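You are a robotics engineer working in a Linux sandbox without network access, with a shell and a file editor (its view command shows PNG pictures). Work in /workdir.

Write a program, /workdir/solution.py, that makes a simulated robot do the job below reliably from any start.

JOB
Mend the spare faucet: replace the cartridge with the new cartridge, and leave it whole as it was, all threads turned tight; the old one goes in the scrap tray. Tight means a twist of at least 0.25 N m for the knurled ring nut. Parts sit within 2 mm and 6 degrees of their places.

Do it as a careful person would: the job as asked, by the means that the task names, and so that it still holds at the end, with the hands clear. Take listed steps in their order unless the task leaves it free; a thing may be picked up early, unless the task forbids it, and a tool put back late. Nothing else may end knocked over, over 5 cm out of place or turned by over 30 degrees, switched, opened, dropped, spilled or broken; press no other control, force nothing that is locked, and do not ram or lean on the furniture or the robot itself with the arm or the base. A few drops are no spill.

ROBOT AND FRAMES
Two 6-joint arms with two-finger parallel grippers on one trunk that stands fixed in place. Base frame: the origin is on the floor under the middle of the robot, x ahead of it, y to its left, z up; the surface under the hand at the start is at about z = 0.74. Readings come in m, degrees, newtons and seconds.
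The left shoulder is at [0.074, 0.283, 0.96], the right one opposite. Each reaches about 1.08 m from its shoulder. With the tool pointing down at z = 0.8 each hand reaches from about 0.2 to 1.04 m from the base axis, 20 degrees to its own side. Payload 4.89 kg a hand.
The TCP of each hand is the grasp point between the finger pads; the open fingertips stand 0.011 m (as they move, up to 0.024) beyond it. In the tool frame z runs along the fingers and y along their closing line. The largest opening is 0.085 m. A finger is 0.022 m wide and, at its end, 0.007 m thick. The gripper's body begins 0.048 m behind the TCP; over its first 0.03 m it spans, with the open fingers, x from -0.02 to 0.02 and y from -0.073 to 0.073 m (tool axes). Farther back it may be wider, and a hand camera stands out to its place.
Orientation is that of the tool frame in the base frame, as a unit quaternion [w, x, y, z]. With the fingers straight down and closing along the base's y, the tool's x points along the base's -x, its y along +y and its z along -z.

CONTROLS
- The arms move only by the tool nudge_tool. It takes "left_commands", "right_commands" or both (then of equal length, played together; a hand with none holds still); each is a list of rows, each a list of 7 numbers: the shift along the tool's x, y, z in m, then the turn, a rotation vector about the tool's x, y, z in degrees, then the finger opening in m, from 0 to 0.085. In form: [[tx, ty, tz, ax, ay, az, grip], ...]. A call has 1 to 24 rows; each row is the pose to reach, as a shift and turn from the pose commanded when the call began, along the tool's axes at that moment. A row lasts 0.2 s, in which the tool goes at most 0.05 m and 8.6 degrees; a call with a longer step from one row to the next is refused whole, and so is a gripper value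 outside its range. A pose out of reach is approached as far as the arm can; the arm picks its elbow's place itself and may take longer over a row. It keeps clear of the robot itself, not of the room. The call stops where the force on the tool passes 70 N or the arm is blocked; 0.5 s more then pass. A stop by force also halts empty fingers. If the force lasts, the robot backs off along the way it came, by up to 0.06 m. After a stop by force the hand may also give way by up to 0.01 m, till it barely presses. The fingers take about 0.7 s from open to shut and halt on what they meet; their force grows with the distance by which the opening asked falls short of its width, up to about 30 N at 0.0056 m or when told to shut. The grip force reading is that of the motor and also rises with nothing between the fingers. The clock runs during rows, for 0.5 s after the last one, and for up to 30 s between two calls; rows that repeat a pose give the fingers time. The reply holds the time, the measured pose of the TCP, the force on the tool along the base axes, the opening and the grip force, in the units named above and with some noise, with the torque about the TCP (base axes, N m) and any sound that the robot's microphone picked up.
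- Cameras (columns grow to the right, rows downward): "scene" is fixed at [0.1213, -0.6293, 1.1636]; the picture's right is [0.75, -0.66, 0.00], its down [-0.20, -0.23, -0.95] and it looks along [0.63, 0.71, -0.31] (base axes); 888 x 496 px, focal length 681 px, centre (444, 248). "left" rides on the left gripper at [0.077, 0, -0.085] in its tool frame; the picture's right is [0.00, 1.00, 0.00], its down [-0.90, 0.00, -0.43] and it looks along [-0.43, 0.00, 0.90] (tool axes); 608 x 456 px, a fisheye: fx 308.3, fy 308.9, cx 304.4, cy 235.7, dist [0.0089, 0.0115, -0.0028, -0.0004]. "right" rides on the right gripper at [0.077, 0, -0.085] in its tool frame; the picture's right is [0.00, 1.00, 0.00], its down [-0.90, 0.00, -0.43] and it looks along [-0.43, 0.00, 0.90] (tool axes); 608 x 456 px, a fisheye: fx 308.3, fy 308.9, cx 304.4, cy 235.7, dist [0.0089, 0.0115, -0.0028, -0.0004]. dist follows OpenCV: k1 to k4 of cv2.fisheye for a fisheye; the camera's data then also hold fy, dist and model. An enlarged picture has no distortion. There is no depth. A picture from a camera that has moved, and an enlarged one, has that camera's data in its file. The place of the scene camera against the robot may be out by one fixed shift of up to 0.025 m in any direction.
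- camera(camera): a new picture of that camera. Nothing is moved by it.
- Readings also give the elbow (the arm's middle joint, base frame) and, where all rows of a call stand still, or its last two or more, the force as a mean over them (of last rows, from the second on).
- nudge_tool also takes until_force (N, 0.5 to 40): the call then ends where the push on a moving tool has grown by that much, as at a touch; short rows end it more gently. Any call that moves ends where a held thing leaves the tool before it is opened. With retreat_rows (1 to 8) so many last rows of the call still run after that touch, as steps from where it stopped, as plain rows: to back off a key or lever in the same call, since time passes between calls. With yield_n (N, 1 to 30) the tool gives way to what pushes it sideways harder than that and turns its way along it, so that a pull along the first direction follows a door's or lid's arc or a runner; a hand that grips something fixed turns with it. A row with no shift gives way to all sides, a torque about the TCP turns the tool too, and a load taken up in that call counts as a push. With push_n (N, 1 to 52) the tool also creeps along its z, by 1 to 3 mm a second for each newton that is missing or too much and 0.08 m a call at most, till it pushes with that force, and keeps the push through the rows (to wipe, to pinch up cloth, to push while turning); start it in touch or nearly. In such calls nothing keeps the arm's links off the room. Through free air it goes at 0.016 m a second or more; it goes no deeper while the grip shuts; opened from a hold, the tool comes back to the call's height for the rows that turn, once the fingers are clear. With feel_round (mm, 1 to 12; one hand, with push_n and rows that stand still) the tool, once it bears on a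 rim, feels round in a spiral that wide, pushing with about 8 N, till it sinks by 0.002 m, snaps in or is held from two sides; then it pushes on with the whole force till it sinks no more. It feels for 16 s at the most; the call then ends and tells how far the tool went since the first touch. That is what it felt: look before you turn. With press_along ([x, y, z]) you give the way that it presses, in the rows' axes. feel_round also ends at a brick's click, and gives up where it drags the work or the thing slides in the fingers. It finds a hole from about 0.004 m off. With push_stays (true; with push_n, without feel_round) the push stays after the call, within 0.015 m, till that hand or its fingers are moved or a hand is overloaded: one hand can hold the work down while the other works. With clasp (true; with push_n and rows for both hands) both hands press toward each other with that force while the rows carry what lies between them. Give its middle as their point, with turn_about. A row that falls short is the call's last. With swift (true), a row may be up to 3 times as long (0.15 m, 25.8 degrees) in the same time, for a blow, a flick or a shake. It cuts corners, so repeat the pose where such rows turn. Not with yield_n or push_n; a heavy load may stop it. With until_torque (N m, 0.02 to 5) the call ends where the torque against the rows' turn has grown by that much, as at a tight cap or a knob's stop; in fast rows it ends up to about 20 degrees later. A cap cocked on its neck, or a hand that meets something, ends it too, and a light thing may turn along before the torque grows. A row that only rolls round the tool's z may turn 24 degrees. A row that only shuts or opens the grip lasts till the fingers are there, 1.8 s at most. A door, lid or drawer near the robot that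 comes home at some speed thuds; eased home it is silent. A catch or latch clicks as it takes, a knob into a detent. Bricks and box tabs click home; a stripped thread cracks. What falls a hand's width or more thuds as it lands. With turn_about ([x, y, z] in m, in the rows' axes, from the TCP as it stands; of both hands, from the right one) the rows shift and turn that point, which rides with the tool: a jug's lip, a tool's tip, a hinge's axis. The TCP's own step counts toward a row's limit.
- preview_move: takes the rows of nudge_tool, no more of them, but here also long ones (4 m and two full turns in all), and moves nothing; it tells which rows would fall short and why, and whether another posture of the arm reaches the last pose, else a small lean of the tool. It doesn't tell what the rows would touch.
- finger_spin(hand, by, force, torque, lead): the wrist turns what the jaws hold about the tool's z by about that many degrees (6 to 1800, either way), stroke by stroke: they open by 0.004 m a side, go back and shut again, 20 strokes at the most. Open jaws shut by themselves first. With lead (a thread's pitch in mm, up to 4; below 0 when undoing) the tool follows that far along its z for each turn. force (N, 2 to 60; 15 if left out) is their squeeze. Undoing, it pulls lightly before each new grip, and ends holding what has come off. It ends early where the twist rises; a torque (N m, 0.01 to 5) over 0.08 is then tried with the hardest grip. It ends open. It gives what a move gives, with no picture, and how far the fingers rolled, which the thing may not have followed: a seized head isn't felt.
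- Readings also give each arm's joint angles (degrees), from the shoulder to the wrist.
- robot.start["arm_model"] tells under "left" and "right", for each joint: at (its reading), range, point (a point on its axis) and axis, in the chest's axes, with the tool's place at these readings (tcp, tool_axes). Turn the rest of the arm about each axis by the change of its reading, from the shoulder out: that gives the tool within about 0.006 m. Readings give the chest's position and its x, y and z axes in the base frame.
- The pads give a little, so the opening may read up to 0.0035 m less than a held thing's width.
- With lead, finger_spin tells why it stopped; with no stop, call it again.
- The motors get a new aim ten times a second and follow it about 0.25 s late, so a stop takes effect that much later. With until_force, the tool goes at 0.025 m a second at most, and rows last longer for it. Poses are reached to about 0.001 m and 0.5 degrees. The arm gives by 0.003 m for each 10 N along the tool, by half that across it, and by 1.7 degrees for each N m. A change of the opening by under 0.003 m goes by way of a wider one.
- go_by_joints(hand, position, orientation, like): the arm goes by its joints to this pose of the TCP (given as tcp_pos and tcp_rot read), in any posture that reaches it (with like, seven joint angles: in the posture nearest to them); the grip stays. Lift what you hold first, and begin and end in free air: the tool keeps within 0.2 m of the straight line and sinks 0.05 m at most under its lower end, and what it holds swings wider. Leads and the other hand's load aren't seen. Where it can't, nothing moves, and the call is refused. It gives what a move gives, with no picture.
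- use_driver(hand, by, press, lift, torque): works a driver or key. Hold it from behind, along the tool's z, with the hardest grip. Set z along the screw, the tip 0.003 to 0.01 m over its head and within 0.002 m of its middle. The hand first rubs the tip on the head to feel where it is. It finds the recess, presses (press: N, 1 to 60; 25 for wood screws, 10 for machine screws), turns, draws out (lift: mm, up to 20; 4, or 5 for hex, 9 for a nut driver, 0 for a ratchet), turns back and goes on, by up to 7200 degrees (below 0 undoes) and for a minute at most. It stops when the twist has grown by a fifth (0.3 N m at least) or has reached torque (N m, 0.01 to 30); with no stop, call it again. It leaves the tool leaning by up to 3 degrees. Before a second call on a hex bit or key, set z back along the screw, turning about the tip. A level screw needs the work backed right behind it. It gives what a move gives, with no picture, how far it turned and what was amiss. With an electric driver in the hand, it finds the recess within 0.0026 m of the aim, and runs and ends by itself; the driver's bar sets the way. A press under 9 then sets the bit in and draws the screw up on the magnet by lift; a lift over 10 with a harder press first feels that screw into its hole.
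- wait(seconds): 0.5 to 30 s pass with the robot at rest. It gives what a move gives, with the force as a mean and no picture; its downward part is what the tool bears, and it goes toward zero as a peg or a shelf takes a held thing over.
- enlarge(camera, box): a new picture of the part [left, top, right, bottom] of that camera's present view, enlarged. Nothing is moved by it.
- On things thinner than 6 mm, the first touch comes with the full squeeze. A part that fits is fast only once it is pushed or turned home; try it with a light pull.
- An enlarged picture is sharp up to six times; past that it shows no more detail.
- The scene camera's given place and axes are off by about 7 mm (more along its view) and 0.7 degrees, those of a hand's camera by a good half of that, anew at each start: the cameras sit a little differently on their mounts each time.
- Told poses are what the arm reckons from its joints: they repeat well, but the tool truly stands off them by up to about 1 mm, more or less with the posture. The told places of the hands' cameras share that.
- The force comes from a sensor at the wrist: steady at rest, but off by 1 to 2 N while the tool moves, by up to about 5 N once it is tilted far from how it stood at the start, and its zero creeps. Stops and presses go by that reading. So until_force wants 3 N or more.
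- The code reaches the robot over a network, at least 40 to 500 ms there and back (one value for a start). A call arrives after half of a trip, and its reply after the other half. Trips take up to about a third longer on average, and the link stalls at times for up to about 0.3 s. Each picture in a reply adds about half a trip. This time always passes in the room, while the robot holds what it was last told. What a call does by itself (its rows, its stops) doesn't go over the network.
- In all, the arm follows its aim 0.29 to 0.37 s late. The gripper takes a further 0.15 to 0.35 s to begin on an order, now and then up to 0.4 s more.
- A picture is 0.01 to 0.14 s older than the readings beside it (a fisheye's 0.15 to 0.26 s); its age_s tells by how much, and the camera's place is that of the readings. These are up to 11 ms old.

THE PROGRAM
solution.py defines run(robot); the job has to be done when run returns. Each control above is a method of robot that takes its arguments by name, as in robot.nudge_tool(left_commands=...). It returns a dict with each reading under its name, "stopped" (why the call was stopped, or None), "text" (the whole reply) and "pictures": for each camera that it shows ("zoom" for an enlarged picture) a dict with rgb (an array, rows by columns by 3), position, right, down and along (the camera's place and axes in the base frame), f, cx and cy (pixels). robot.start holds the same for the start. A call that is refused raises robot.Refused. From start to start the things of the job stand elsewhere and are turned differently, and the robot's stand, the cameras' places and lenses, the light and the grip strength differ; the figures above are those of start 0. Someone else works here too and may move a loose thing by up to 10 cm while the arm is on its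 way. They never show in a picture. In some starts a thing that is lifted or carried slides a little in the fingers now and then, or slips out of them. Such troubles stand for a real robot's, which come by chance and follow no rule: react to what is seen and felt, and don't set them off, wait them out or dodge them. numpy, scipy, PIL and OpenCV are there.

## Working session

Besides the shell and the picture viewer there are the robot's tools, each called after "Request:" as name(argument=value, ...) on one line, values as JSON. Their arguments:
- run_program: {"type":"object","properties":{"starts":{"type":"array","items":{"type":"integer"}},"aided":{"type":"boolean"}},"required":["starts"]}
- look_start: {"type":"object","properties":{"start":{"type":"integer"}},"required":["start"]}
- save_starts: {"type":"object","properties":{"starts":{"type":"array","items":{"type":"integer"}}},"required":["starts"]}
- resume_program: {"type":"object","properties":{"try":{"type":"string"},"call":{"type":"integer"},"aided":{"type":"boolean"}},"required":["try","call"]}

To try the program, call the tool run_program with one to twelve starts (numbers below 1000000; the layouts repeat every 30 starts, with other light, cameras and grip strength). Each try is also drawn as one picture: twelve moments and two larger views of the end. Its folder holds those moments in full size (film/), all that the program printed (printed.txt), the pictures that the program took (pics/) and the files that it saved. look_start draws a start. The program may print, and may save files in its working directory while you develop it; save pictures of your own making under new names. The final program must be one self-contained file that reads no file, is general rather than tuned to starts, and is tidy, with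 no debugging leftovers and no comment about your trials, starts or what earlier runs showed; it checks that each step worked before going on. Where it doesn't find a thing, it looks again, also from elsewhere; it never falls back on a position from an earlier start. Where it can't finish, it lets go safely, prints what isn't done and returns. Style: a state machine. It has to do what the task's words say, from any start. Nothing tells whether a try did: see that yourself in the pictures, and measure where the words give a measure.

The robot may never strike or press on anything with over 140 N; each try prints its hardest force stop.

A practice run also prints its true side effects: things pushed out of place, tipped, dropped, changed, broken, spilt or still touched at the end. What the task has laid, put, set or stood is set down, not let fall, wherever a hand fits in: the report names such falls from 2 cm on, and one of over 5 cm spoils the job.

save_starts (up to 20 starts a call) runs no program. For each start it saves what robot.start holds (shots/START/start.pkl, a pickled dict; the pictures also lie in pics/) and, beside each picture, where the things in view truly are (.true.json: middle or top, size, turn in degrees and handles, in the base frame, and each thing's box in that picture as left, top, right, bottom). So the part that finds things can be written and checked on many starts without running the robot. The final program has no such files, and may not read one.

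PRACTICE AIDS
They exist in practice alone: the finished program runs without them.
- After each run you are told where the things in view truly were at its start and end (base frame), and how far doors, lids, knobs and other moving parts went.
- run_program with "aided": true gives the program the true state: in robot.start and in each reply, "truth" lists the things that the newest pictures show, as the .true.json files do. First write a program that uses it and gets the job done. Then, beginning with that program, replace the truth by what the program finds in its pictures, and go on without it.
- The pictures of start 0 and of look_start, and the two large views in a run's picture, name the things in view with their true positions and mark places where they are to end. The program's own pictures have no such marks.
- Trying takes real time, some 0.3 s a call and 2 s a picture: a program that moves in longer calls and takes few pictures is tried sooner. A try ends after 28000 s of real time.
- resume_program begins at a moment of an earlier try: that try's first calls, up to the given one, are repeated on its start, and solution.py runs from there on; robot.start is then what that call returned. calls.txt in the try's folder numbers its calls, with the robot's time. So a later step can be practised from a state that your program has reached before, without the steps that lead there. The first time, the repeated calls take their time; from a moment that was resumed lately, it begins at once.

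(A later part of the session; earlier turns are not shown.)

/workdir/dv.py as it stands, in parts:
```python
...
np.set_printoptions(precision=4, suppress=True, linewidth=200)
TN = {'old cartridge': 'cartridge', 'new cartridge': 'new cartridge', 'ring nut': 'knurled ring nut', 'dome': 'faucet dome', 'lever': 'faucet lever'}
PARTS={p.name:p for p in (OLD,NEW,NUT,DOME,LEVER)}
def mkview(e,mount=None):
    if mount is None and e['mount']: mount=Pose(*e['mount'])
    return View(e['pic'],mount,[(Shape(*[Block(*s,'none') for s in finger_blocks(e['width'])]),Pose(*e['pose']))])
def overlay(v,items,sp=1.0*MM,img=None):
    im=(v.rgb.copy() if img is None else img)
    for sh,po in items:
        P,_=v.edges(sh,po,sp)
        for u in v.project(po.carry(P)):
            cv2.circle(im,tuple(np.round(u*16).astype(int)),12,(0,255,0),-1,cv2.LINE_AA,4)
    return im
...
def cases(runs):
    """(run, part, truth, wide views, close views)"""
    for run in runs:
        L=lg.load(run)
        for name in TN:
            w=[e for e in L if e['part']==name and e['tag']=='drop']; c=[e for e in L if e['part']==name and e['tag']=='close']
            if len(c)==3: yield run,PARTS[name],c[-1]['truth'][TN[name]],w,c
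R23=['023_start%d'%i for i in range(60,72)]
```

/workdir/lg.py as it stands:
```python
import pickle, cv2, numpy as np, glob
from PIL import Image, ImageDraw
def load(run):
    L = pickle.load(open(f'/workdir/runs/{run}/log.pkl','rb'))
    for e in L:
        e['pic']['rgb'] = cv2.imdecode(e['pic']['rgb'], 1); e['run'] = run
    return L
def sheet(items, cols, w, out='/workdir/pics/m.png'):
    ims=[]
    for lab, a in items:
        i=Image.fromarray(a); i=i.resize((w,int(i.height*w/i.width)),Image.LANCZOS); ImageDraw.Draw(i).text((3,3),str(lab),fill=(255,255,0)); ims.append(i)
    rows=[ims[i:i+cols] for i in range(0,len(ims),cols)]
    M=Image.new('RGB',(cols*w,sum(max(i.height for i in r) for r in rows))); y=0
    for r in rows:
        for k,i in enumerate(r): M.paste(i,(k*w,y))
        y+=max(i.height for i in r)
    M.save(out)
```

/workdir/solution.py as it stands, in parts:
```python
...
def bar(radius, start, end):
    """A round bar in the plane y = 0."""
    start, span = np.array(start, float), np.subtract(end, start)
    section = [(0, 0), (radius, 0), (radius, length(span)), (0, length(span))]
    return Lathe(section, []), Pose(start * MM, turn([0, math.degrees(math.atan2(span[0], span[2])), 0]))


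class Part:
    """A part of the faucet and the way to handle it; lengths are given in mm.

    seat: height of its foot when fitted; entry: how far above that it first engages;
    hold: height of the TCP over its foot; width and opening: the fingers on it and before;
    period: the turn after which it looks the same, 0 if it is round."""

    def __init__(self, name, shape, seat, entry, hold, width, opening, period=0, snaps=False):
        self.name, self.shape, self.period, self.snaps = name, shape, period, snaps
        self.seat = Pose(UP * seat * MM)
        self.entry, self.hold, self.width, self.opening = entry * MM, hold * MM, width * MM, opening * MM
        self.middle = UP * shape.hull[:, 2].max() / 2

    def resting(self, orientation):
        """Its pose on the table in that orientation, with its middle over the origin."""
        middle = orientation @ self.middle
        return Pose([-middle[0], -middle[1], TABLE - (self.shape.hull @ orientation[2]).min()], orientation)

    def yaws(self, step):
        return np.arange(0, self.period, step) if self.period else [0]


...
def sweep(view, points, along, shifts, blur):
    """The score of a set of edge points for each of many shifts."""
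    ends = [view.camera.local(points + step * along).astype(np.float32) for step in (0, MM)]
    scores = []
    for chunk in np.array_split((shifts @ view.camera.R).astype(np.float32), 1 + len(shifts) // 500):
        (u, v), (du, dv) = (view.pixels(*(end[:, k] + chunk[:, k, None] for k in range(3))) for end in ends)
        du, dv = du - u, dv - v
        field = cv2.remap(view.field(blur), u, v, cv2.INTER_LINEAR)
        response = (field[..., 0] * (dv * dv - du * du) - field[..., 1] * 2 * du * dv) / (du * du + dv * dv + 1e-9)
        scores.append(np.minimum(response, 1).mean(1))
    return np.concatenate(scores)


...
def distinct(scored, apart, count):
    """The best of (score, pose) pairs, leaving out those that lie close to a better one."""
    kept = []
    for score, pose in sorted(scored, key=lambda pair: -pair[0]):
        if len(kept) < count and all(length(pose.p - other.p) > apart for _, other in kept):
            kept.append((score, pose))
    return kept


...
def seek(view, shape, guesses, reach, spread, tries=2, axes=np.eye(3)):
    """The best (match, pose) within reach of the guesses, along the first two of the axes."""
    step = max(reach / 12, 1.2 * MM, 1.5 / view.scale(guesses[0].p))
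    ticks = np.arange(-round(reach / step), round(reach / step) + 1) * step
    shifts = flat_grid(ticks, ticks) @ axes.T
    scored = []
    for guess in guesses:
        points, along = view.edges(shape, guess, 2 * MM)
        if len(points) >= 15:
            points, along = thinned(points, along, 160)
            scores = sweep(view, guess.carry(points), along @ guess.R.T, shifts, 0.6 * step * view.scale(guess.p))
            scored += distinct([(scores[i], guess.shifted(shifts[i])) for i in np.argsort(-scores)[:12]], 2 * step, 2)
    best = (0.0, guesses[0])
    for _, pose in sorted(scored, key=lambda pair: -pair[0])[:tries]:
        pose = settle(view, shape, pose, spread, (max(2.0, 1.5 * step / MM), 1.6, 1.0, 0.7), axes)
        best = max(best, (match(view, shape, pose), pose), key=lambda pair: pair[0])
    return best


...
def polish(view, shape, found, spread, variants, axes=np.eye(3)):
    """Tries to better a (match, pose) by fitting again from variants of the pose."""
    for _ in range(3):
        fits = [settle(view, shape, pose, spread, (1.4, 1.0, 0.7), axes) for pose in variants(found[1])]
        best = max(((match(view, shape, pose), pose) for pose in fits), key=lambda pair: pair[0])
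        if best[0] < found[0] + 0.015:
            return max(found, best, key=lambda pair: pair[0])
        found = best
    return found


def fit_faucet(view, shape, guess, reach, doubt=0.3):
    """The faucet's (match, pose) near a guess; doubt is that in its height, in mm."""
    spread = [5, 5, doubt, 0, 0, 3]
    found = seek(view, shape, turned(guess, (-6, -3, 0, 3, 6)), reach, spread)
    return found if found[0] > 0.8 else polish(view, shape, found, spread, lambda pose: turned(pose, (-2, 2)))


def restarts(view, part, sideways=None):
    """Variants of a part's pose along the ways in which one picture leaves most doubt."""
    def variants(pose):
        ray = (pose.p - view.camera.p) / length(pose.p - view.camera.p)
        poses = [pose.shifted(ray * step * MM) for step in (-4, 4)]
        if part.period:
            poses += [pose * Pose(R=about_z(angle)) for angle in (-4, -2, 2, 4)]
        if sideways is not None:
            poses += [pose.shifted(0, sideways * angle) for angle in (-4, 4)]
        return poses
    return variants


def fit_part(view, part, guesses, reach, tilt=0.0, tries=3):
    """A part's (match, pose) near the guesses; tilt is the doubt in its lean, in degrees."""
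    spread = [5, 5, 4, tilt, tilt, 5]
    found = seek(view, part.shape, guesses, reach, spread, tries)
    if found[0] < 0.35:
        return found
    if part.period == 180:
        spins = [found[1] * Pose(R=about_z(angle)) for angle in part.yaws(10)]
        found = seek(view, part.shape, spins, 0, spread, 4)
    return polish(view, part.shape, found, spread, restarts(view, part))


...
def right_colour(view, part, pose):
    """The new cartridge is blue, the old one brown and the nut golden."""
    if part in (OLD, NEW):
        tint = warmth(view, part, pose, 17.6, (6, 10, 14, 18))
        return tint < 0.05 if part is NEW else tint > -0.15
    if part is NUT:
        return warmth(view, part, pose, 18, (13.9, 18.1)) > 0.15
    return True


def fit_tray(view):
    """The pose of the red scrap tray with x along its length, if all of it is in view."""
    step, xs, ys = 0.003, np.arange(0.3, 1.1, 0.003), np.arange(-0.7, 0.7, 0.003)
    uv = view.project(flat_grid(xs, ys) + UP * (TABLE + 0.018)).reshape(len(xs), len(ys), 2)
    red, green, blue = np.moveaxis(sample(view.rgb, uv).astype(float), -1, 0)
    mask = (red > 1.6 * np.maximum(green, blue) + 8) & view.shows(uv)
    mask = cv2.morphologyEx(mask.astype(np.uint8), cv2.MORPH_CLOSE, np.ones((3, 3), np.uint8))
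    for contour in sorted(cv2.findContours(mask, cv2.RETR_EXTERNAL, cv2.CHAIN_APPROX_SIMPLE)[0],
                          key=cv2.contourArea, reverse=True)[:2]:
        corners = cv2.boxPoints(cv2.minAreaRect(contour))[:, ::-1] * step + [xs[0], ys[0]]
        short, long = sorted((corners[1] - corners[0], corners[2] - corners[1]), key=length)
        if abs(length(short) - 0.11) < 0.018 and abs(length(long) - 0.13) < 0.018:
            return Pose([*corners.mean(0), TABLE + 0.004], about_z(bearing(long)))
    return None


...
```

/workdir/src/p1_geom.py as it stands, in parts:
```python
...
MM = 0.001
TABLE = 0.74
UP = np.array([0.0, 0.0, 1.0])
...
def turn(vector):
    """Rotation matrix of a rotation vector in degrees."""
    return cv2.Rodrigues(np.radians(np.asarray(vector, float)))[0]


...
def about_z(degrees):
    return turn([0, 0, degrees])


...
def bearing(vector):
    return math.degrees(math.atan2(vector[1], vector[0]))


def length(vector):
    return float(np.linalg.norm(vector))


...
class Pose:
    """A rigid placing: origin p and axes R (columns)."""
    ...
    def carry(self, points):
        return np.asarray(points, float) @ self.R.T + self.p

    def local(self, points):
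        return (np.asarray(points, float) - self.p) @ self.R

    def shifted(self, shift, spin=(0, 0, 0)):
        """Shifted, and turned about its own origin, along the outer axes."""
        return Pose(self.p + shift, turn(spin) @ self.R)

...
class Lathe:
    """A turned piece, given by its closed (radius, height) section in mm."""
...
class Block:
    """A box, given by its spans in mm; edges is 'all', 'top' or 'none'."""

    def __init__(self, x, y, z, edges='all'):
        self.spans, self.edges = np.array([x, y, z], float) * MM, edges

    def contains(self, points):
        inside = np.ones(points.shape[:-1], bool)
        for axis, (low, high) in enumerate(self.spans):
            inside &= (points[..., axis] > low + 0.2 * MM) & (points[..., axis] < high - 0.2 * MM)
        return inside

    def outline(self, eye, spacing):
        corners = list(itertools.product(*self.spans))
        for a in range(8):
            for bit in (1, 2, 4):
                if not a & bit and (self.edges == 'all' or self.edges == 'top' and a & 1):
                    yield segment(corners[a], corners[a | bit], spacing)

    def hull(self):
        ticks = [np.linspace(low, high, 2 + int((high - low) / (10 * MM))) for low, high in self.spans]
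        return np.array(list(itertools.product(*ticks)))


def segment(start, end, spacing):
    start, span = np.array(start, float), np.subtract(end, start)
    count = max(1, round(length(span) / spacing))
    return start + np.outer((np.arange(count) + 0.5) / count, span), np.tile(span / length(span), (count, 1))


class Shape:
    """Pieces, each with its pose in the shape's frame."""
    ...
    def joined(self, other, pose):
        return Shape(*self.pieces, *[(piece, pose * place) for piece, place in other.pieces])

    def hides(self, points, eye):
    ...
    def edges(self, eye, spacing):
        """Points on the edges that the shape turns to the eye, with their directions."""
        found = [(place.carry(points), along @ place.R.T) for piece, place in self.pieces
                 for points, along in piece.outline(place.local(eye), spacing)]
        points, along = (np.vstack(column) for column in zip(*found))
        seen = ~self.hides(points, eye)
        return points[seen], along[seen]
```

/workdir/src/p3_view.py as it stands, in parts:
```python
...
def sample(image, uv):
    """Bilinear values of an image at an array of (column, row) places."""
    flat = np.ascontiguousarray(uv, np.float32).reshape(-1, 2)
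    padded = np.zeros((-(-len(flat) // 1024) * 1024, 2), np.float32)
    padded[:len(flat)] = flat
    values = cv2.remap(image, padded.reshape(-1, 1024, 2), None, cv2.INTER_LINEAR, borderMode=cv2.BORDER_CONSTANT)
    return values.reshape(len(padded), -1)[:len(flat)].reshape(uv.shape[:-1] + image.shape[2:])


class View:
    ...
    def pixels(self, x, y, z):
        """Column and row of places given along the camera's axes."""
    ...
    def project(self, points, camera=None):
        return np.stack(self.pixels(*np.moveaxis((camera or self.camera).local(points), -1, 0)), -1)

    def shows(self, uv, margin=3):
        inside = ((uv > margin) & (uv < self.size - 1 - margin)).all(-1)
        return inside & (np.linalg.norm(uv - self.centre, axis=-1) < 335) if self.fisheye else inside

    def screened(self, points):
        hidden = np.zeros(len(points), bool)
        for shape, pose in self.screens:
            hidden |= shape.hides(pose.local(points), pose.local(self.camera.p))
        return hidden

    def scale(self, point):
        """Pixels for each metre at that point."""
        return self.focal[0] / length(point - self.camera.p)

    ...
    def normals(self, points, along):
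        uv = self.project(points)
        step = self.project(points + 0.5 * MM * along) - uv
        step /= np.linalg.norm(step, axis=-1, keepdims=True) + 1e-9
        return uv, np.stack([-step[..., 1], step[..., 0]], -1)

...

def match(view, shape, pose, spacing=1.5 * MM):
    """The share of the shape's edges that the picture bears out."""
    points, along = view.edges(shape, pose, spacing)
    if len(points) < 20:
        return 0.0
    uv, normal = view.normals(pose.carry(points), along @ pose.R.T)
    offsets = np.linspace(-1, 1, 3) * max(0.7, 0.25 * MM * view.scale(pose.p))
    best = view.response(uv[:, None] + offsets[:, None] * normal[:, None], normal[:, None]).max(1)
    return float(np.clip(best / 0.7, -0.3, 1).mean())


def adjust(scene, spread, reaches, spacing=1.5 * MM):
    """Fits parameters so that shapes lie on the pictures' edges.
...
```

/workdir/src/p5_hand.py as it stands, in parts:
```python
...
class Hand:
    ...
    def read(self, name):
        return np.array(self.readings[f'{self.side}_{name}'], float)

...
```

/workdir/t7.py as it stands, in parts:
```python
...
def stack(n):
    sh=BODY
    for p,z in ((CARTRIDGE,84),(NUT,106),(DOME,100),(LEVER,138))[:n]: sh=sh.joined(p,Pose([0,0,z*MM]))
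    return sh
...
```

View /workdir/pics/m.png

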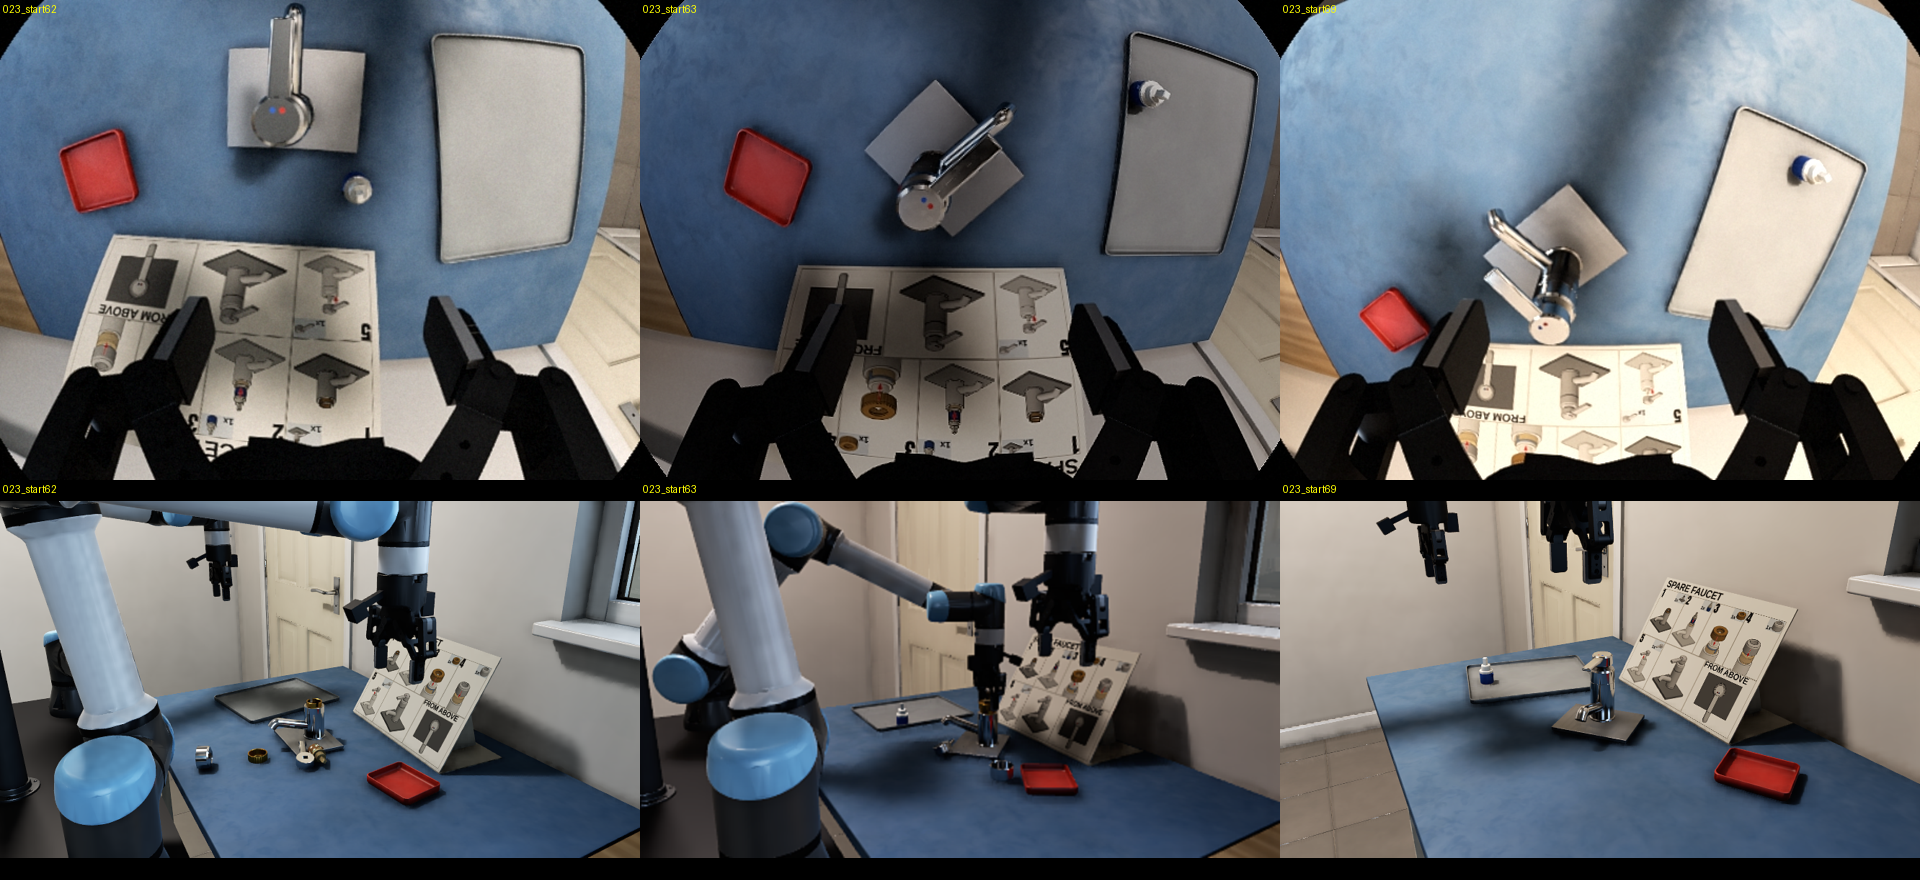

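```bash
cd /workdir && cp -r src src_v1 && python3 - <<'E'
import re
def sub(f,a,b,n=1):
    s=open(f).read(); assert s.count(a)>=1,(f,a); open(f,'w').write(s.replace(a,b) if n==0 else s.replace(a,b,n))
g='src/p1_geom.py'
sub(g,'''    """A box, given by its spans in mm; edges is 'all', 'top' or 'none'."""''','''    """A box, given by its spans in mm; the edges that show are 'all', 'none', the 'top' face's or the 'front' one's."""''')
sub(g,'''        corners = list(itertools.product(*self.spans))
        for a in range(8):
            for bit in (1, 2, 4):
                if not a & bit and (self.edges == 'all' or self.edges == 'top' and a & 1):
                    yield segment(corners[a], corners[a | bit], spacing)
''','''        sight = UP if self.edges == 'top' else eye - self.spans.mean(1)
        axis = np.abs(sight).argmax()
        face = self.spans[axis, int(sight[axis] > 0)]
        for a, b in itertools.combinations(np.array(list(itertools.product(*self.spans))), 2):
            if (a != b).sum() == 1 and (self.edges == 'all' or self.edges != 'none' and a[axis] == b[axis] == face):
                yield segment(a, b, spacing)
''')
v='src/p3_view.py'
sub(v,'''def match(view, shape, pose, spacing=1.5 * MM):
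    """The share of the shape's edges that the picture bears out."""
    points, along = view.edges(shape, pose, spacing)
    if len(points) < 20:
        return 0.0
    uv, normal = view.normals(pose.carry(points), along @ pose.R.T)
    offsets = np.linspace(-1, 1, 3) * max(0.7, 0.25 * MM * view.scale(pose.p))
    best = view.response(uv[:, None] + offsets[:, None] * normal[:, None], normal[:, None]).max(1)
    return float(np.clip(best / 0.7, -0.3, 1).mean())
''','''def match(views, shape, pose):
    """The share of the shape's edges that the pictures bear out."""
    found = []
    for view in views:
        points, along = view.edges(shape, pose, 1.5 * MM)
        if len(points):
            uv, normal = view.normals(pose.carry(points), along @ pose.R.T)
            offsets = np.linspace(-1, 1, 3) * max(0.7, 0.25 * MM * view.scale(pose.p))
            found += list(view.response(uv[:, None] + offsets[:, None] * normal[:, None], normal[:, None]).max(1))
    return float(np.clip(np.array(found) / 0.7, -0.3, 1).mean()) if len(found) >= 30 * len(views) else 0.0
''')
sub(v,'''    padded = np.zeros((-(-len(flat) // 1024) * 1024, 2), np.float32)''','''    padded = np.zeros(((len(flat) // 1024 + 1) * 1024, 2), np.float32)''')
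E
cat > src/p2_parts.py <<'E'


# ---------------------------------------------------------------- the faucet and its parts
# Each frame has z up from the foot of the thing; spout and handle point along -x.

def disc(radius, x, y, z):
    return Lathe([(0, -1), (radius, -1), (radius, 0), (0, 0)], [(radius, 0)]), Pose(np.array([x, y, z]) * MM)


def bar(radius, start, end):
    """A round bar in the plane y = 0."""
    start, span = np.array(start, float), np.subtract(end, start)
    section = [(0, 0), (radius, 0), (radius, length(span)), (0, length(span))]
    return Lathe(section, []), Pose(start * MM, turn([0, math.degrees(math.atan2(span[0], span[2])), 0]))


def rim(x, y, height):
    """The four walls of a tray."""
    walls = [((-x / 2, x / 2), (side * y / 2 - 1, side * y / 2 + 1)) for side in (-1, 1)]
    walls += [((side * x / 2 - 1, side * x / 2 + 1), (-y / 2, y / 2)) for side in (-1, 1)]
    return Shape(*[Block(*wall, (0, height), 'top') for wall in walls])


class Grip:
    """A place to hold a part by (mm), its width there, and the closing line unless any round its axis will do."""

    def __init__(self, point, width, line=None):
        self.point, self.width, self.line = np.array(point) * MM, width * MM, line
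        self.opening = max(0.036, self.width + 0.018)


class Part:
    """A part of the faucet and the way to handle it; lengths are given in mm.

    seat: height of its foot when fitted; entry: how far above that it first engages;
    grips: the one for fitting it, then those for turning it up; poses: the ways it may lie, as turns from upright;
    period: the turn after which it looks the same, 0 if it is round."""

    def __init__(self, name, shape, seat, entry, grips, poses, period=0, snaps=False):
        self.name, self.shape, self.grips, self.period, self.snaps = name, shape, grips, period, snaps
        self.seat, self.entry = Pose(UP * seat * MM), entry * MM
        self.middle = UP * shape.hull[:, 2].max() / 2
        self.rests = [self.resting(about_z(yaw) @ pose) for pose in [np.eye(3), *poses]
                      for yaw in (range(0, 360, 15) if period == 360 or abs(pose[2, 2]) < 0.9 else [0])]

    def resting(self, orientation):
        """Its pose on the table in that orientation, with its middle over the origin."""
        middle = orientation @ self.middle
        return Pose([-middle[0], -middle[1], TABLE - (self.shape.hull @ orientation[2]).min()], orientation)

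    def yaws(self, step):
        return np.arange(0, self.period, step) if self.period else [0]


ON_EDGE, INVERTED = turn([0, 90, 0]), turn([180, 0, 0])
BODY = Shape(
    Block((-85, 44.7), (-85, 85), (0, 9), 'top'),
    Lathe([(0, 9), (26.5, 9), (26.5, 98.5), (25, 100), (20.7, 100), (20.7, 111), (19.7, 112), (18.3, 111),
           (18.3, 84), (0, 84)], [(26.5, 98.5), (20.7, 111), (18.3, 111)]),
    bar(11.5, (-22, 0, 47), (-116, 0, 70.5)),
    Block((-131, -112), (-11, 11), (52, 82), 'none'))
CARTRIDGE = Shape(
    Lathe([(0, 0), (16, 0), (17.5, 1.5), (17.5, 35.5), (12, 35.5), (12, 48.4), (0, 48.4)],
          [(17.5, 1.5), (17.5, 29.5), (17.5, 35.5), (12, 48.4)]),
    Block((-4.5, 4.5), (-4.5, 4.5), (48.4, 69)),
    Block((-2.3, 2.3), (17, 20.3), (20.7, 26.3)),
    Block((-2.3, 2.3), (-20.3, -17), (20.7, 26.3)))
OLD, NEW = (Part(name, CARTRIDGE, seat=84, entry=28, period=180, poses=[ON_EDGE],
                 grips=[Grip((0, 0, 60), 9, (0, 1, 0)), Grip((0, 0, 50.5), 24)])
            for name in ('old cartridge', 'new cartridge'))
NUT = Part('ring nut', Shape(
    Lathe([(21, 0), (24, 0), (24, 16.5), (23, 18), (12.7, 18), (12.7, 14.5), (21, 14.5)],
          [(21, 0), (24, 0), (23, 18), (12.7, 18), (12.7, 14.5)])),
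    seat=106, entry=16, poses=[ON_EDGE, INVERTED], grips=[Grip((0, 0, 8.5), 47.5)] * 2)
DOME = Part('dome', Shape(
    Lathe([(24.4, 0), (26.5, 0), (26.5, 25), (24.5, 28.5), (15.25, 32.75), (13.25, 29.75), (24.4, 24.5)],
          [(24.4, 0), (26.5, 0), (26.5, 25), (24.5, 28.5), (15.25, 32.75), (13.25, 29.75), (24.4, 24.5)])),
    seat=100, entry=24, snaps=True, poses=[ON_EDGE, INVERTED], grips=[Grip((0, 0, 13), 52)] * 2)
LEVER = Part('lever', Shape(
    Lathe([(0, 0), (21.7, 0), (21.7, 18.7), (18.75, 22), (0, 22)], [(21.7, 0), (21.7, 18.7), (18.75, 22)]),
    Block((-86.5, -20), (-9.2, 9.2), (13, 18.5), 'front'),
    Block((-6.5, 6.5), (-6.5, 6.5), (-0.1, 0), 'top'),
    Block((-4.8, 4.8), (-4.8, 4.8), (-0.1, 0), 'top'),
    disc(2.3, -9, -4, 22), disc(2.3, -9, 4, 22)),
    seat=138, entry=16, period=360, snaps=True,
    poses=[INVERTED, turn([0, -8, 0]) @ turn([90, 0, 0]), turn([0, -8, 0]) @ turn([-90, 0, 0])],
    grips=[Grip((0, 0, 9), 43.6, (0, 1, 0)), Grip((0, 0, 9), 43.6, (0, 1, 0)),
           Grip((-72, 0, 15.5), 18.4, (0, 1, 0)), Grip((-66, 0, 15.5), 6, (0, 0, 1))])
ASSEMBLY = [NEW, NUT, DOME, LEVER]
PITCH = 1.5 * MM
THREAD = 4.5 * MM

LEAFLET = Shape((Block((0, 327), (-210, 210), (-2, 0), 'top'), Pose(R=turn([0, -54, 0]))))
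PARTS_TRAY = rim(328, 258, 13)
SCRAP_TRAY = rim(128, 108, 20)


def faucet_shape(parts):
    shape = BODY
    for part in parts:
        shape = shape.joined(part.shape, part.seat)
    return shape
E
cat > src/p4_find.py <<'E'


# ---------------------------------------------------------------- finding things in pictures

def sweep(view, points, along, shifts, blur):
    """The score of a set of edge points for each of many shifts."""
    ends = [view.camera.local(points + step * along).astype(np.float32) for step in (0, MM)]
    scores = []
    for chunk in np.array_split((shifts @ view.camera.R).astype(np.float32), 1 + len(shifts) // 500):
        (u, v), (du, dv) = (view.pixels(*(end[:, k] + chunk[:, k, None] for k in range(3))) for end in ends)
        du, dv = du - u, dv - v
        field = cv2.remap(view.field(blur), u, v, cv2.INTER_LINEAR)
        response = (field[..., 0] * (dv * dv - du * du) - field[..., 1] * 2 * du * dv) / (du * du + dv * dv + 1e-9)
        scores.append(np.minimum(response, 1).mean(1))
    return np.concatenate(scores)


def thinned(points, along, count):
    keep = np.unique(np.linspace(0, len(points) - 1, count).astype(int))
    return points[keep], along[keep]


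def grid(xs, ys, zs=(0.0,)):
    return np.stack(np.meshgrid(xs, ys, zs, indexing='ij'), -1).reshape(-1, 3)


def best(scored):
    return max(scored, key=lambda pair: pair[0])


def distinct(scored, apart, count):
    """The best of (score, pose) pairs, leaving out those that lie close to a better one."""
    kept = []
    for score, pose in sorted(scored, key=lambda pair: -pair[0]):
        if len(kept) < count and all(length(pose.p - other.p) > apart for _, other in kept):
            kept.append((score, pose))
    return kept


def scan(view, shape, rests, shifts, step, count):
    """Likely poses of a shape: any of the rest poses at any of the shifts, which lie that step apart."""
    shifts = shifts[view.shows(view.project(shifts + UP * TABLE), 8)]
    if not len(shifts):
        return []
    blur = 0.6 * step * view.scale(np.median(shifts, 0) + UP * TABLE)
    scored = []
    for rest in rests:
        points, along = thinned(*shape.edges(rest.local(rest.p + UP), 2 * MM), 70)
        scores = sweep(view, rest.carry(points), along @ rest.R.T, shifts, blur)
        scored += [(scores[i], rest.shifted(shifts[i])) for i in np.argsort(-scores)[:12 * count]]
    return [pose for _, pose in distinct(scored, 3 * step, count)]


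def settle(views, shape, pose, spread, reaches=(2.0, 1.2, 0.7), axes=np.eye(3)):
    """The fitted (match, pose); spread is the doubt in its shift (mm) and turn (degrees) along the axes."""
    free = np.flatnonzero(spread)
    units = np.array([MM, MM, MM, 1, 1, 1])

    def posed(x):
        change = np.zeros(6)
        change[free] = x
        return pose.shifted(axes @ change[:3], axes @ change[3:])

    spacing = max(1.5 * MM, 2.5 / views[0].scale(pose.p))
    fitted = posed(adjust(lambda x: [(view, view.camera, shape, posed(x)) for view in views], (units * spread)[free],
                          np.array(reaches) * MM, spacing))
    return match(views, shape, fitted), fitted


def seek(views, shape, guesses, reach, spread, tries=2, axes=np.eye(3), rises=(0.0,)):
    """The best (match, pose) within reach of the guesses, along the first two of the axes."""
    step = max(reach / 12, 1.2 * MM, 1.5 / views[0].scale(guesses[0].p))
    ticks = np.arange(-round(reach / step), round(reach / step) + 1) * step
    shifts = grid(ticks, ticks, rises) @ axes.T
    scored = []
    for guess in guesses:
        scores = np.zeros(len(shifts))
        for view in views:
            points, along = view.edges(shape, guess, 2 * MM)
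            if len(points) >= 15:
                points, along = thinned(points, along, 160 // len(views))
                scores += sweep(view, guess.carry(points), along @ guess.R.T, shifts, 0.6 * step * view.scale(guess.p))
        if scores.any():
            scored += distinct([(scores[i], guess.shifted(shifts[i])) for i in np.argsort(-scores)[:12]], 3 * step, 2)
    reaches = (max(2.0, 1.5 * step / MM), 1.6, 1.0, 0.7)
    return best([(0.0, guesses[0])] + [settle(views, shape, pose, spread, reaches, axes)
                                       for _, pose in sorted(scored, key=lambda pair: -pair[0])[:tries]])


def turned(pose, angles):
    return [pose.shifted(0, [0, 0, angle]) for angle in angles]


def leant(part, pose, angles):
    """The part's pose tipped about its middle to all sides."""
    middle = pose.carry(part.middle)
    spins = [about_z(side) @ [angle, 0, 0] for angle in angles for side in range(0, 360, 60)]
    return [Pose(middle, turn(spin) @ pose.R) * Pose(-part.middle) for spin in spins]


def polish(views, shape, found, spread, variants, axes=np.eye(3)):
    """Tries to better a (match, pose) by fitting again from variants of the pose."""
    for _ in range(3):
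        better = best(settle(views, shape, pose, spread, (1.4, 1.0, 0.7), axes) for pose in variants(found[1]))
        if better[0] < found[0] + 0.015:
            return best([found, better])
        found = better
    return found


def fit_faucet(view, shape, guess, reach, doubt=0.3):
    """The faucet's (match, pose) near a guess; doubt is that in its height, in mm."""
    spread = [5, 5, doubt, 0, 0, 3]
    found = seek([view], shape, turned(guess, (-6, -3, 0, 3, 6)), reach, spread)
    return found if found[0] > 0.8 else polish([view], shape, found, spread, lambda pose: turned(pose, (-2, 2)))


def restarts(view, part, sideways=None):
    """Variants of a part's pose along the ways in which one picture leaves most doubt."""
    def variants(pose):
        ray = (pose.p - view.camera.p) / length(pose.p - view.camera.p)
        poses = [pose.shifted(ray * step * MM) for step in (-4, 4)]
        if part.period:
            poses += [pose * Pose(R=about_z(angle)) for angle in (-4, -2, 2, 4)]
        if sideways is not None:
            poses += [pose.shifted(0, sideways * angle) for angle in (-4, 4)]
        return poses
    return variants


def fit_part(views, part, guesses, reach, tilt=0.0, tries=3, rises=(0.0,)):
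    """A part's (match, pose) near the guesses; tilt is the doubt in its lean, in degrees."""
    spread = [5, 5, 4, tilt, tilt, 5]
    found = seek(views, part.shape, guesses, reach, spread, tries, rises=rises)
    if found[0] < 0.35:
        return found
    if part.period == 180:
        spins = [found[1] * Pose(R=about_z(angle)) for angle in part.yaws(10)]
        found = seek(views, part.shape, spins, 0, spread, 4)
    return polish(views, part.shape, found, spread, restarts(views[0], part))


def identify(views, part, middle, reach, thorough=False):
    """The (match, pose) of a part that lies near that point in any way; if thorough, also raised or leaning."""
    rests = [rest.shifted(middle * [1, 1, 0]) for rest in part.rests]
    if not thorough:
        return seek(views, part.shape, rests, reach, [5, 5, 4, 3, 3, 5], 6)
    spread, rises, fits = [5, 5, 5, 8, 8, 8], (0.0, 0.006, 0.012), []
    for _, alike in itertools.groupby(rests, key=lambda rest: tuple(np.round(rest.R[2], 1))):
        found = seek(views, part.shape, list(alike), reach, spread, 3, rises=rises)
        if found[0] < 0.85:
            leaning = leant(part, found[1], (12, 24, 40))
            found = best([found, seek(views, part.shape, leaning, 0.01, spread, 3, rises=(-0.004, 0.0, 0.004, 0.008))])
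        fits.append(found)
    return best([best(fits), fit_part(views, part, [best(fits)[1]], 0, tilt=5)])


def warmth(view, part, pose, places):
    """How much more red than blue the visible rings (radius, height) on a part are, from -1 to 1."""
    angle = np.radians(np.arange(0, 360, 10))
    points = np.vstack([np.c_[r * np.cos(angle), r * np.sin(angle), z + 0 * angle] for r, z in places]) * MM
    points = pose.carry(points[~part.shape.hides(points, pose.local(view.camera.p))])
    uv = view.project(points[~view.screened(points)])
    if view.shows(uv).sum() < 8:
        return 0.0
    red, _, blue = sample(view.rgb, uv[view.shows(uv)]).astype(float).T
    return float(np.median((red - blue) / (red + blue + 10)))


def right_colour(view, part, pose):
    """The new cartridge is blue, the old one brown and the nut golden."""
    if part in (OLD, NEW):
        tint = warmth(view, part, pose, [(17.6, height) for height in (6, 10, 14, 18)])
        return tint < 0.05 if part is NEW else tint > -0.15
    if part is NUT:
        return warmth(view, part, pose, [(17, 14.4), (17, 18.1), (24.1, 8)]) > 0.15
    return True


def fit_tray(view):
    """The pose of the red scrap tray with x along its length, if all of it is in view."""
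    step, xs, ys = 0.003, np.arange(0.3, 1.1, 0.003), np.arange(-0.7, 0.7, 0.003)
    uv = view.project(grid(xs, ys, [TABLE + 0.018])).reshape(len(xs), len(ys), 2)
    red, green, blue = np.moveaxis(sample(view.rgb, uv).astype(float), -1, 0)
    mask = (red > 1.6 * np.maximum(green, blue) + 8) & view.shows(uv)
    mask = cv2.morphologyEx(mask.astype(np.uint8), cv2.MORPH_CLOSE, np.ones((3, 3), np.uint8))
    for contour in sorted(cv2.findContours(mask, cv2.RETR_EXTERNAL, cv2.CHAIN_APPROX_SIMPLE)[0],
                          key=cv2.contourArea, reverse=True)[:2]:
        corners = cv2.boxPoints(cv2.minAreaRect(contour))[:, ::-1] * step + [xs[0], ys[0]]
        short, long = sorted((corners[1] - corners[0], corners[2] - corners[1]), key=length)
        if abs(length(short) - 0.11) < 0.018 and abs(length(long) - 0.13) < 0.018:
            return Pose([*corners.mean(0), TABLE], about_z(bearing(long)))
    return None
E
cat > u3.py <<'E'
exec(open('/workdir/dv.py').read())
sel=sys.argv[1].split(','); ims=[]
for run,p,t,w,c in cases(R23):
    if not any(s in p.name for s in sel): continue
    V=[mkview(e) for e in c[:2]]; F=Pose(*c[0]['faucet'])
    for v in V: v.screens.append((faucet_shape([PARTS[n] for n in c[0]['fitted']]),F))
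    hull=p.shape.hull; mid=(hull.max(0)+hull.min(0))/2
    near=np.array(t['centre'])+[.004,-.003,0]
    if p is LEVER:
        near=min((np.array(t['centre'])+0.032*about_z(t['yaw']+s)[:,0] for s in (90,-90)),key=lambda m:-seek(V[:1],p.shape,[r.shifted(m*[1,1,0]) for r in p.rests[::1]],.01,[5,5,4,3,3,5],2)[0])
    t0=time.process_time(); s,f=identify(V,p,near,.015,True); dt=time.process_time()-t0
    err=(f.carry(mid)-t['centre'])*1000
    bad=length(err)>4 or abs(f.tilt-t['tilt'])>4
    print(run[-2:],p.name[:8],'%.2f'%s,'tilt %.0f/%d'%(f.tilt,t['tilt']),err.round(1),right_colour(V[0],p,f),'%.1fs'%dt,'BAD' if bad else '',flush=True)
    if bad or s<.65: ims+=[(run[-2:],overlay(v,[(p.shape,f)])) for v in V]
if ims: lg.sheet(ims,4,480,'/workdir/pics/m_%s.png'%sel[0])
E
(python3 u3.py dome,nut > o1.txt 2>&1 &  python3 u3.py lever,cart > o2.txt 2>&1; wait); cat o1.txt o2.txt
```

```text
60 ring nut 0.84 tilt 0/0 [ 0.3  0.1 -0.1] True 3.1s 
60 dome 0.92 tilt 180/180 [-0.8  0.3 -0.9] True 3.7s 
61 ring nut 0.81 tilt 178/180 [-1.5  0.6 -1.3] True 3.1s 
61 dome 0.93 tilt 180/180 [-0.4 -0.6 -0.5] True 3.7s 
62 ring nut 0.83 tilt 177/180 [ 0.2 -1.7 -0.6] True 3.0s 
62 dome 0.85 tilt 90/90 [-1.1 -0.1 -0.5] True 4.5s 
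63 ring nut 0.80 tilt 176/180 [-0.7 -0.2 -2.6] True 3.1s BAD
63 dome 0.85 tilt 179/180 [ 1.5 -1.  -0.4] True 4.5s 
64 ring nut 0.82 tilt 1/0 [ 1.2 -0.5 -0.9] True 2.9s 
65 ring nut 0.92 tilt 90/90 [ 1.1  0.6 -1.6] True 2.4s 
65 dome 0.91 tilt 180/180 [-1.2 -0.7  0.2] True 3.7s 
66 ring nut 0.81 tilt 178/180 [-0.5  1.1 -2.4] True 3.2s 
66 dome 0.82 tilt 178/180 [-0.5 -1.6 -1. ] True 4.7s 
67 ring nut 0.77 tilt 177/180 [-0.5  0.2 -2.7] True 3.0s 
67 dome 0.80 tilt 89/90 [ 1.2 -0.3 -0.8] True 4.4s 
68 ring nut 0.85 tilt 0/0 [-0.4  0.9  0.1] True 3.1s 
68 dome 0.92 tilt 180/180 [-0.5 -0.2  0.3] True 3.7s 
69 ring nut 0.85 tilt 17/17 [-0.6 -0.5 -0.1] True 3.0s 
69 dome 0.91 tilt 0/0 [-0.3 -0.1 -0.9] True 3.6s 
70 ring nut 0.48 tilt 90/52 [-17.9  12.7  -3.7] False 3.0s BAD
70 dome 0.89 tilt 0/0 [ 1.4  1.4 -0.9] True 3.5s 
60 old cart 0.74 tilt 90/90 [-1.3  0.1 -1.1] True 4.0s 
60 new cart 0.71 tilt 89/90 [ 0.2 -0.2 -1.2] True 4.2s 
60 lever 0.85 tilt 1/0 [-0.  -0.1 -0.2] True 9.9s 
61 old cart 0.72 tilt 90/90 [ 0.5 -0.9 -1.3] True 4.0s 
61 new cart 0.86 tilt 0/0 [-0.6  0.5 -0.4] True 4.1s 
61 lever 0.89 tilt 1/0 [-1.3  0.1  0.1] True 8.9s 
62 old cart 0.67 tilt 90/90 [-1.2  0.2 -2.7] True 4.2s 
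62 new cart 0.79 tilt 0/0 [-1.5  0.1 -2.4] True 4.1s 
62 lever 0.81 tilt 171/170 [-2.1 -1.  -3. ] True 9.7s 
63 old cart 0.58 tilt 90/90 [ 0.9 -0.9 -1. ] True 3.8s 
63 new cart 0.78 tilt 90/90 [-1.4 -0.5 -1.6] True 3.9s 
63 lever 0.58 tilt 73/154 [ 37.9  31.5 -16.1] True 9.1s BAD
64 old cart 0.71 tilt 90/90 [ 0.  -0.3 -1.3] True 3.9s 
64 new cart 0.83 tilt 90/90 [ 0.6 -0.5 -1.6] True 3.8s 
64 lever 0.88 tilt 179/180 [ 0.7 -0.5 -2.1] True 9.6s 
65 old cart 0.71 tilt 90/90 [-1.7 -0.7 -0.8] True 4.2s 
65 new cart 0.84 tilt 91/90 [ 0.1  0.7 -0.5] True 4.1s 
65 lever 0.86 tilt 1/0 [ 0.1  0.  -1. ] True 11.6s 
66 old cart 0.68 tilt 90/90 [-0.8 -1.2 -1.4] True 4.0s 
66 new cart 0.80 tilt 89/90 [-0.4  1.3 -1.7] True 4.2s 
66 lever 0.85 tilt 179/180 [-0.3  1.8 -4. ] True 9.3s BAD
67 old cart 0.72 tilt 90/90 [ 1.1 -0.7 -2.1] True 3.8s 
67 new cart 0.37 tilt 25/70 [-9.9 19.  23. ] False 4.2s BAD
67 lever 0.77 tilt 4/0 [-1.4 -0.9 -2.6] True 10.5s 
68 old cart 0.77 tilt 91/90 [ 0.2 -0.4 -1. ] True 4.2s 
68 new cart 0.79 tilt 89/90 [-0.4  1.4 -1.9] True 4.2s 
68 lever 0.86 tilt 176/180 [-0.9  0.6 -2.8] True 9.9s 
69 old cart 0.80 tilt 0/0 [ 0.6 -0.8 -1.7] True 4.2s 
69 new cart 0.81 tilt 90/90 [-0.7 -0.2 -1.7] True 4.1s 
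69 lever 0.50 tilt 89/89 [ 30.1   4.  -10.4] True 9.7s BAD
70 old cart 0.80 tilt 90/90 [-1.6  0.1 -0.8] True 3.9s 
70 new cart 0.84 tilt 0/0 [ 0.7  1.2 -1.2] True 3.7s 
70 lever 0.85 tilt 179/180 [-1.2 -0.  -1.9] True 9.9s 
71 old cart 0.50 tilt 90/83 [ 0.6 -0.4  0.9] True 4.1s BAD
71 new cart 0.81 tilt 90/90 [-0.9  1.2 -1.2] True 3.5s 
71 lever 0.83 tilt 1/0 [-0.2  1.7 -1.2] True 10.3s 
```

```bash
cd /workdir && python3 -c "
from PIL import Image
a=Image.open('pics/m_dome.png'); b=Image.open('pics/m_lever.png')
M=Image.new('RGB',(1920,a.height+b.height)); M.paste(a,(0,0)); M.paste(b,(0,a.height)); M.resize((1440,int(M.height*.75))).save('pics/m.png')"
```

```text
(no output)
```

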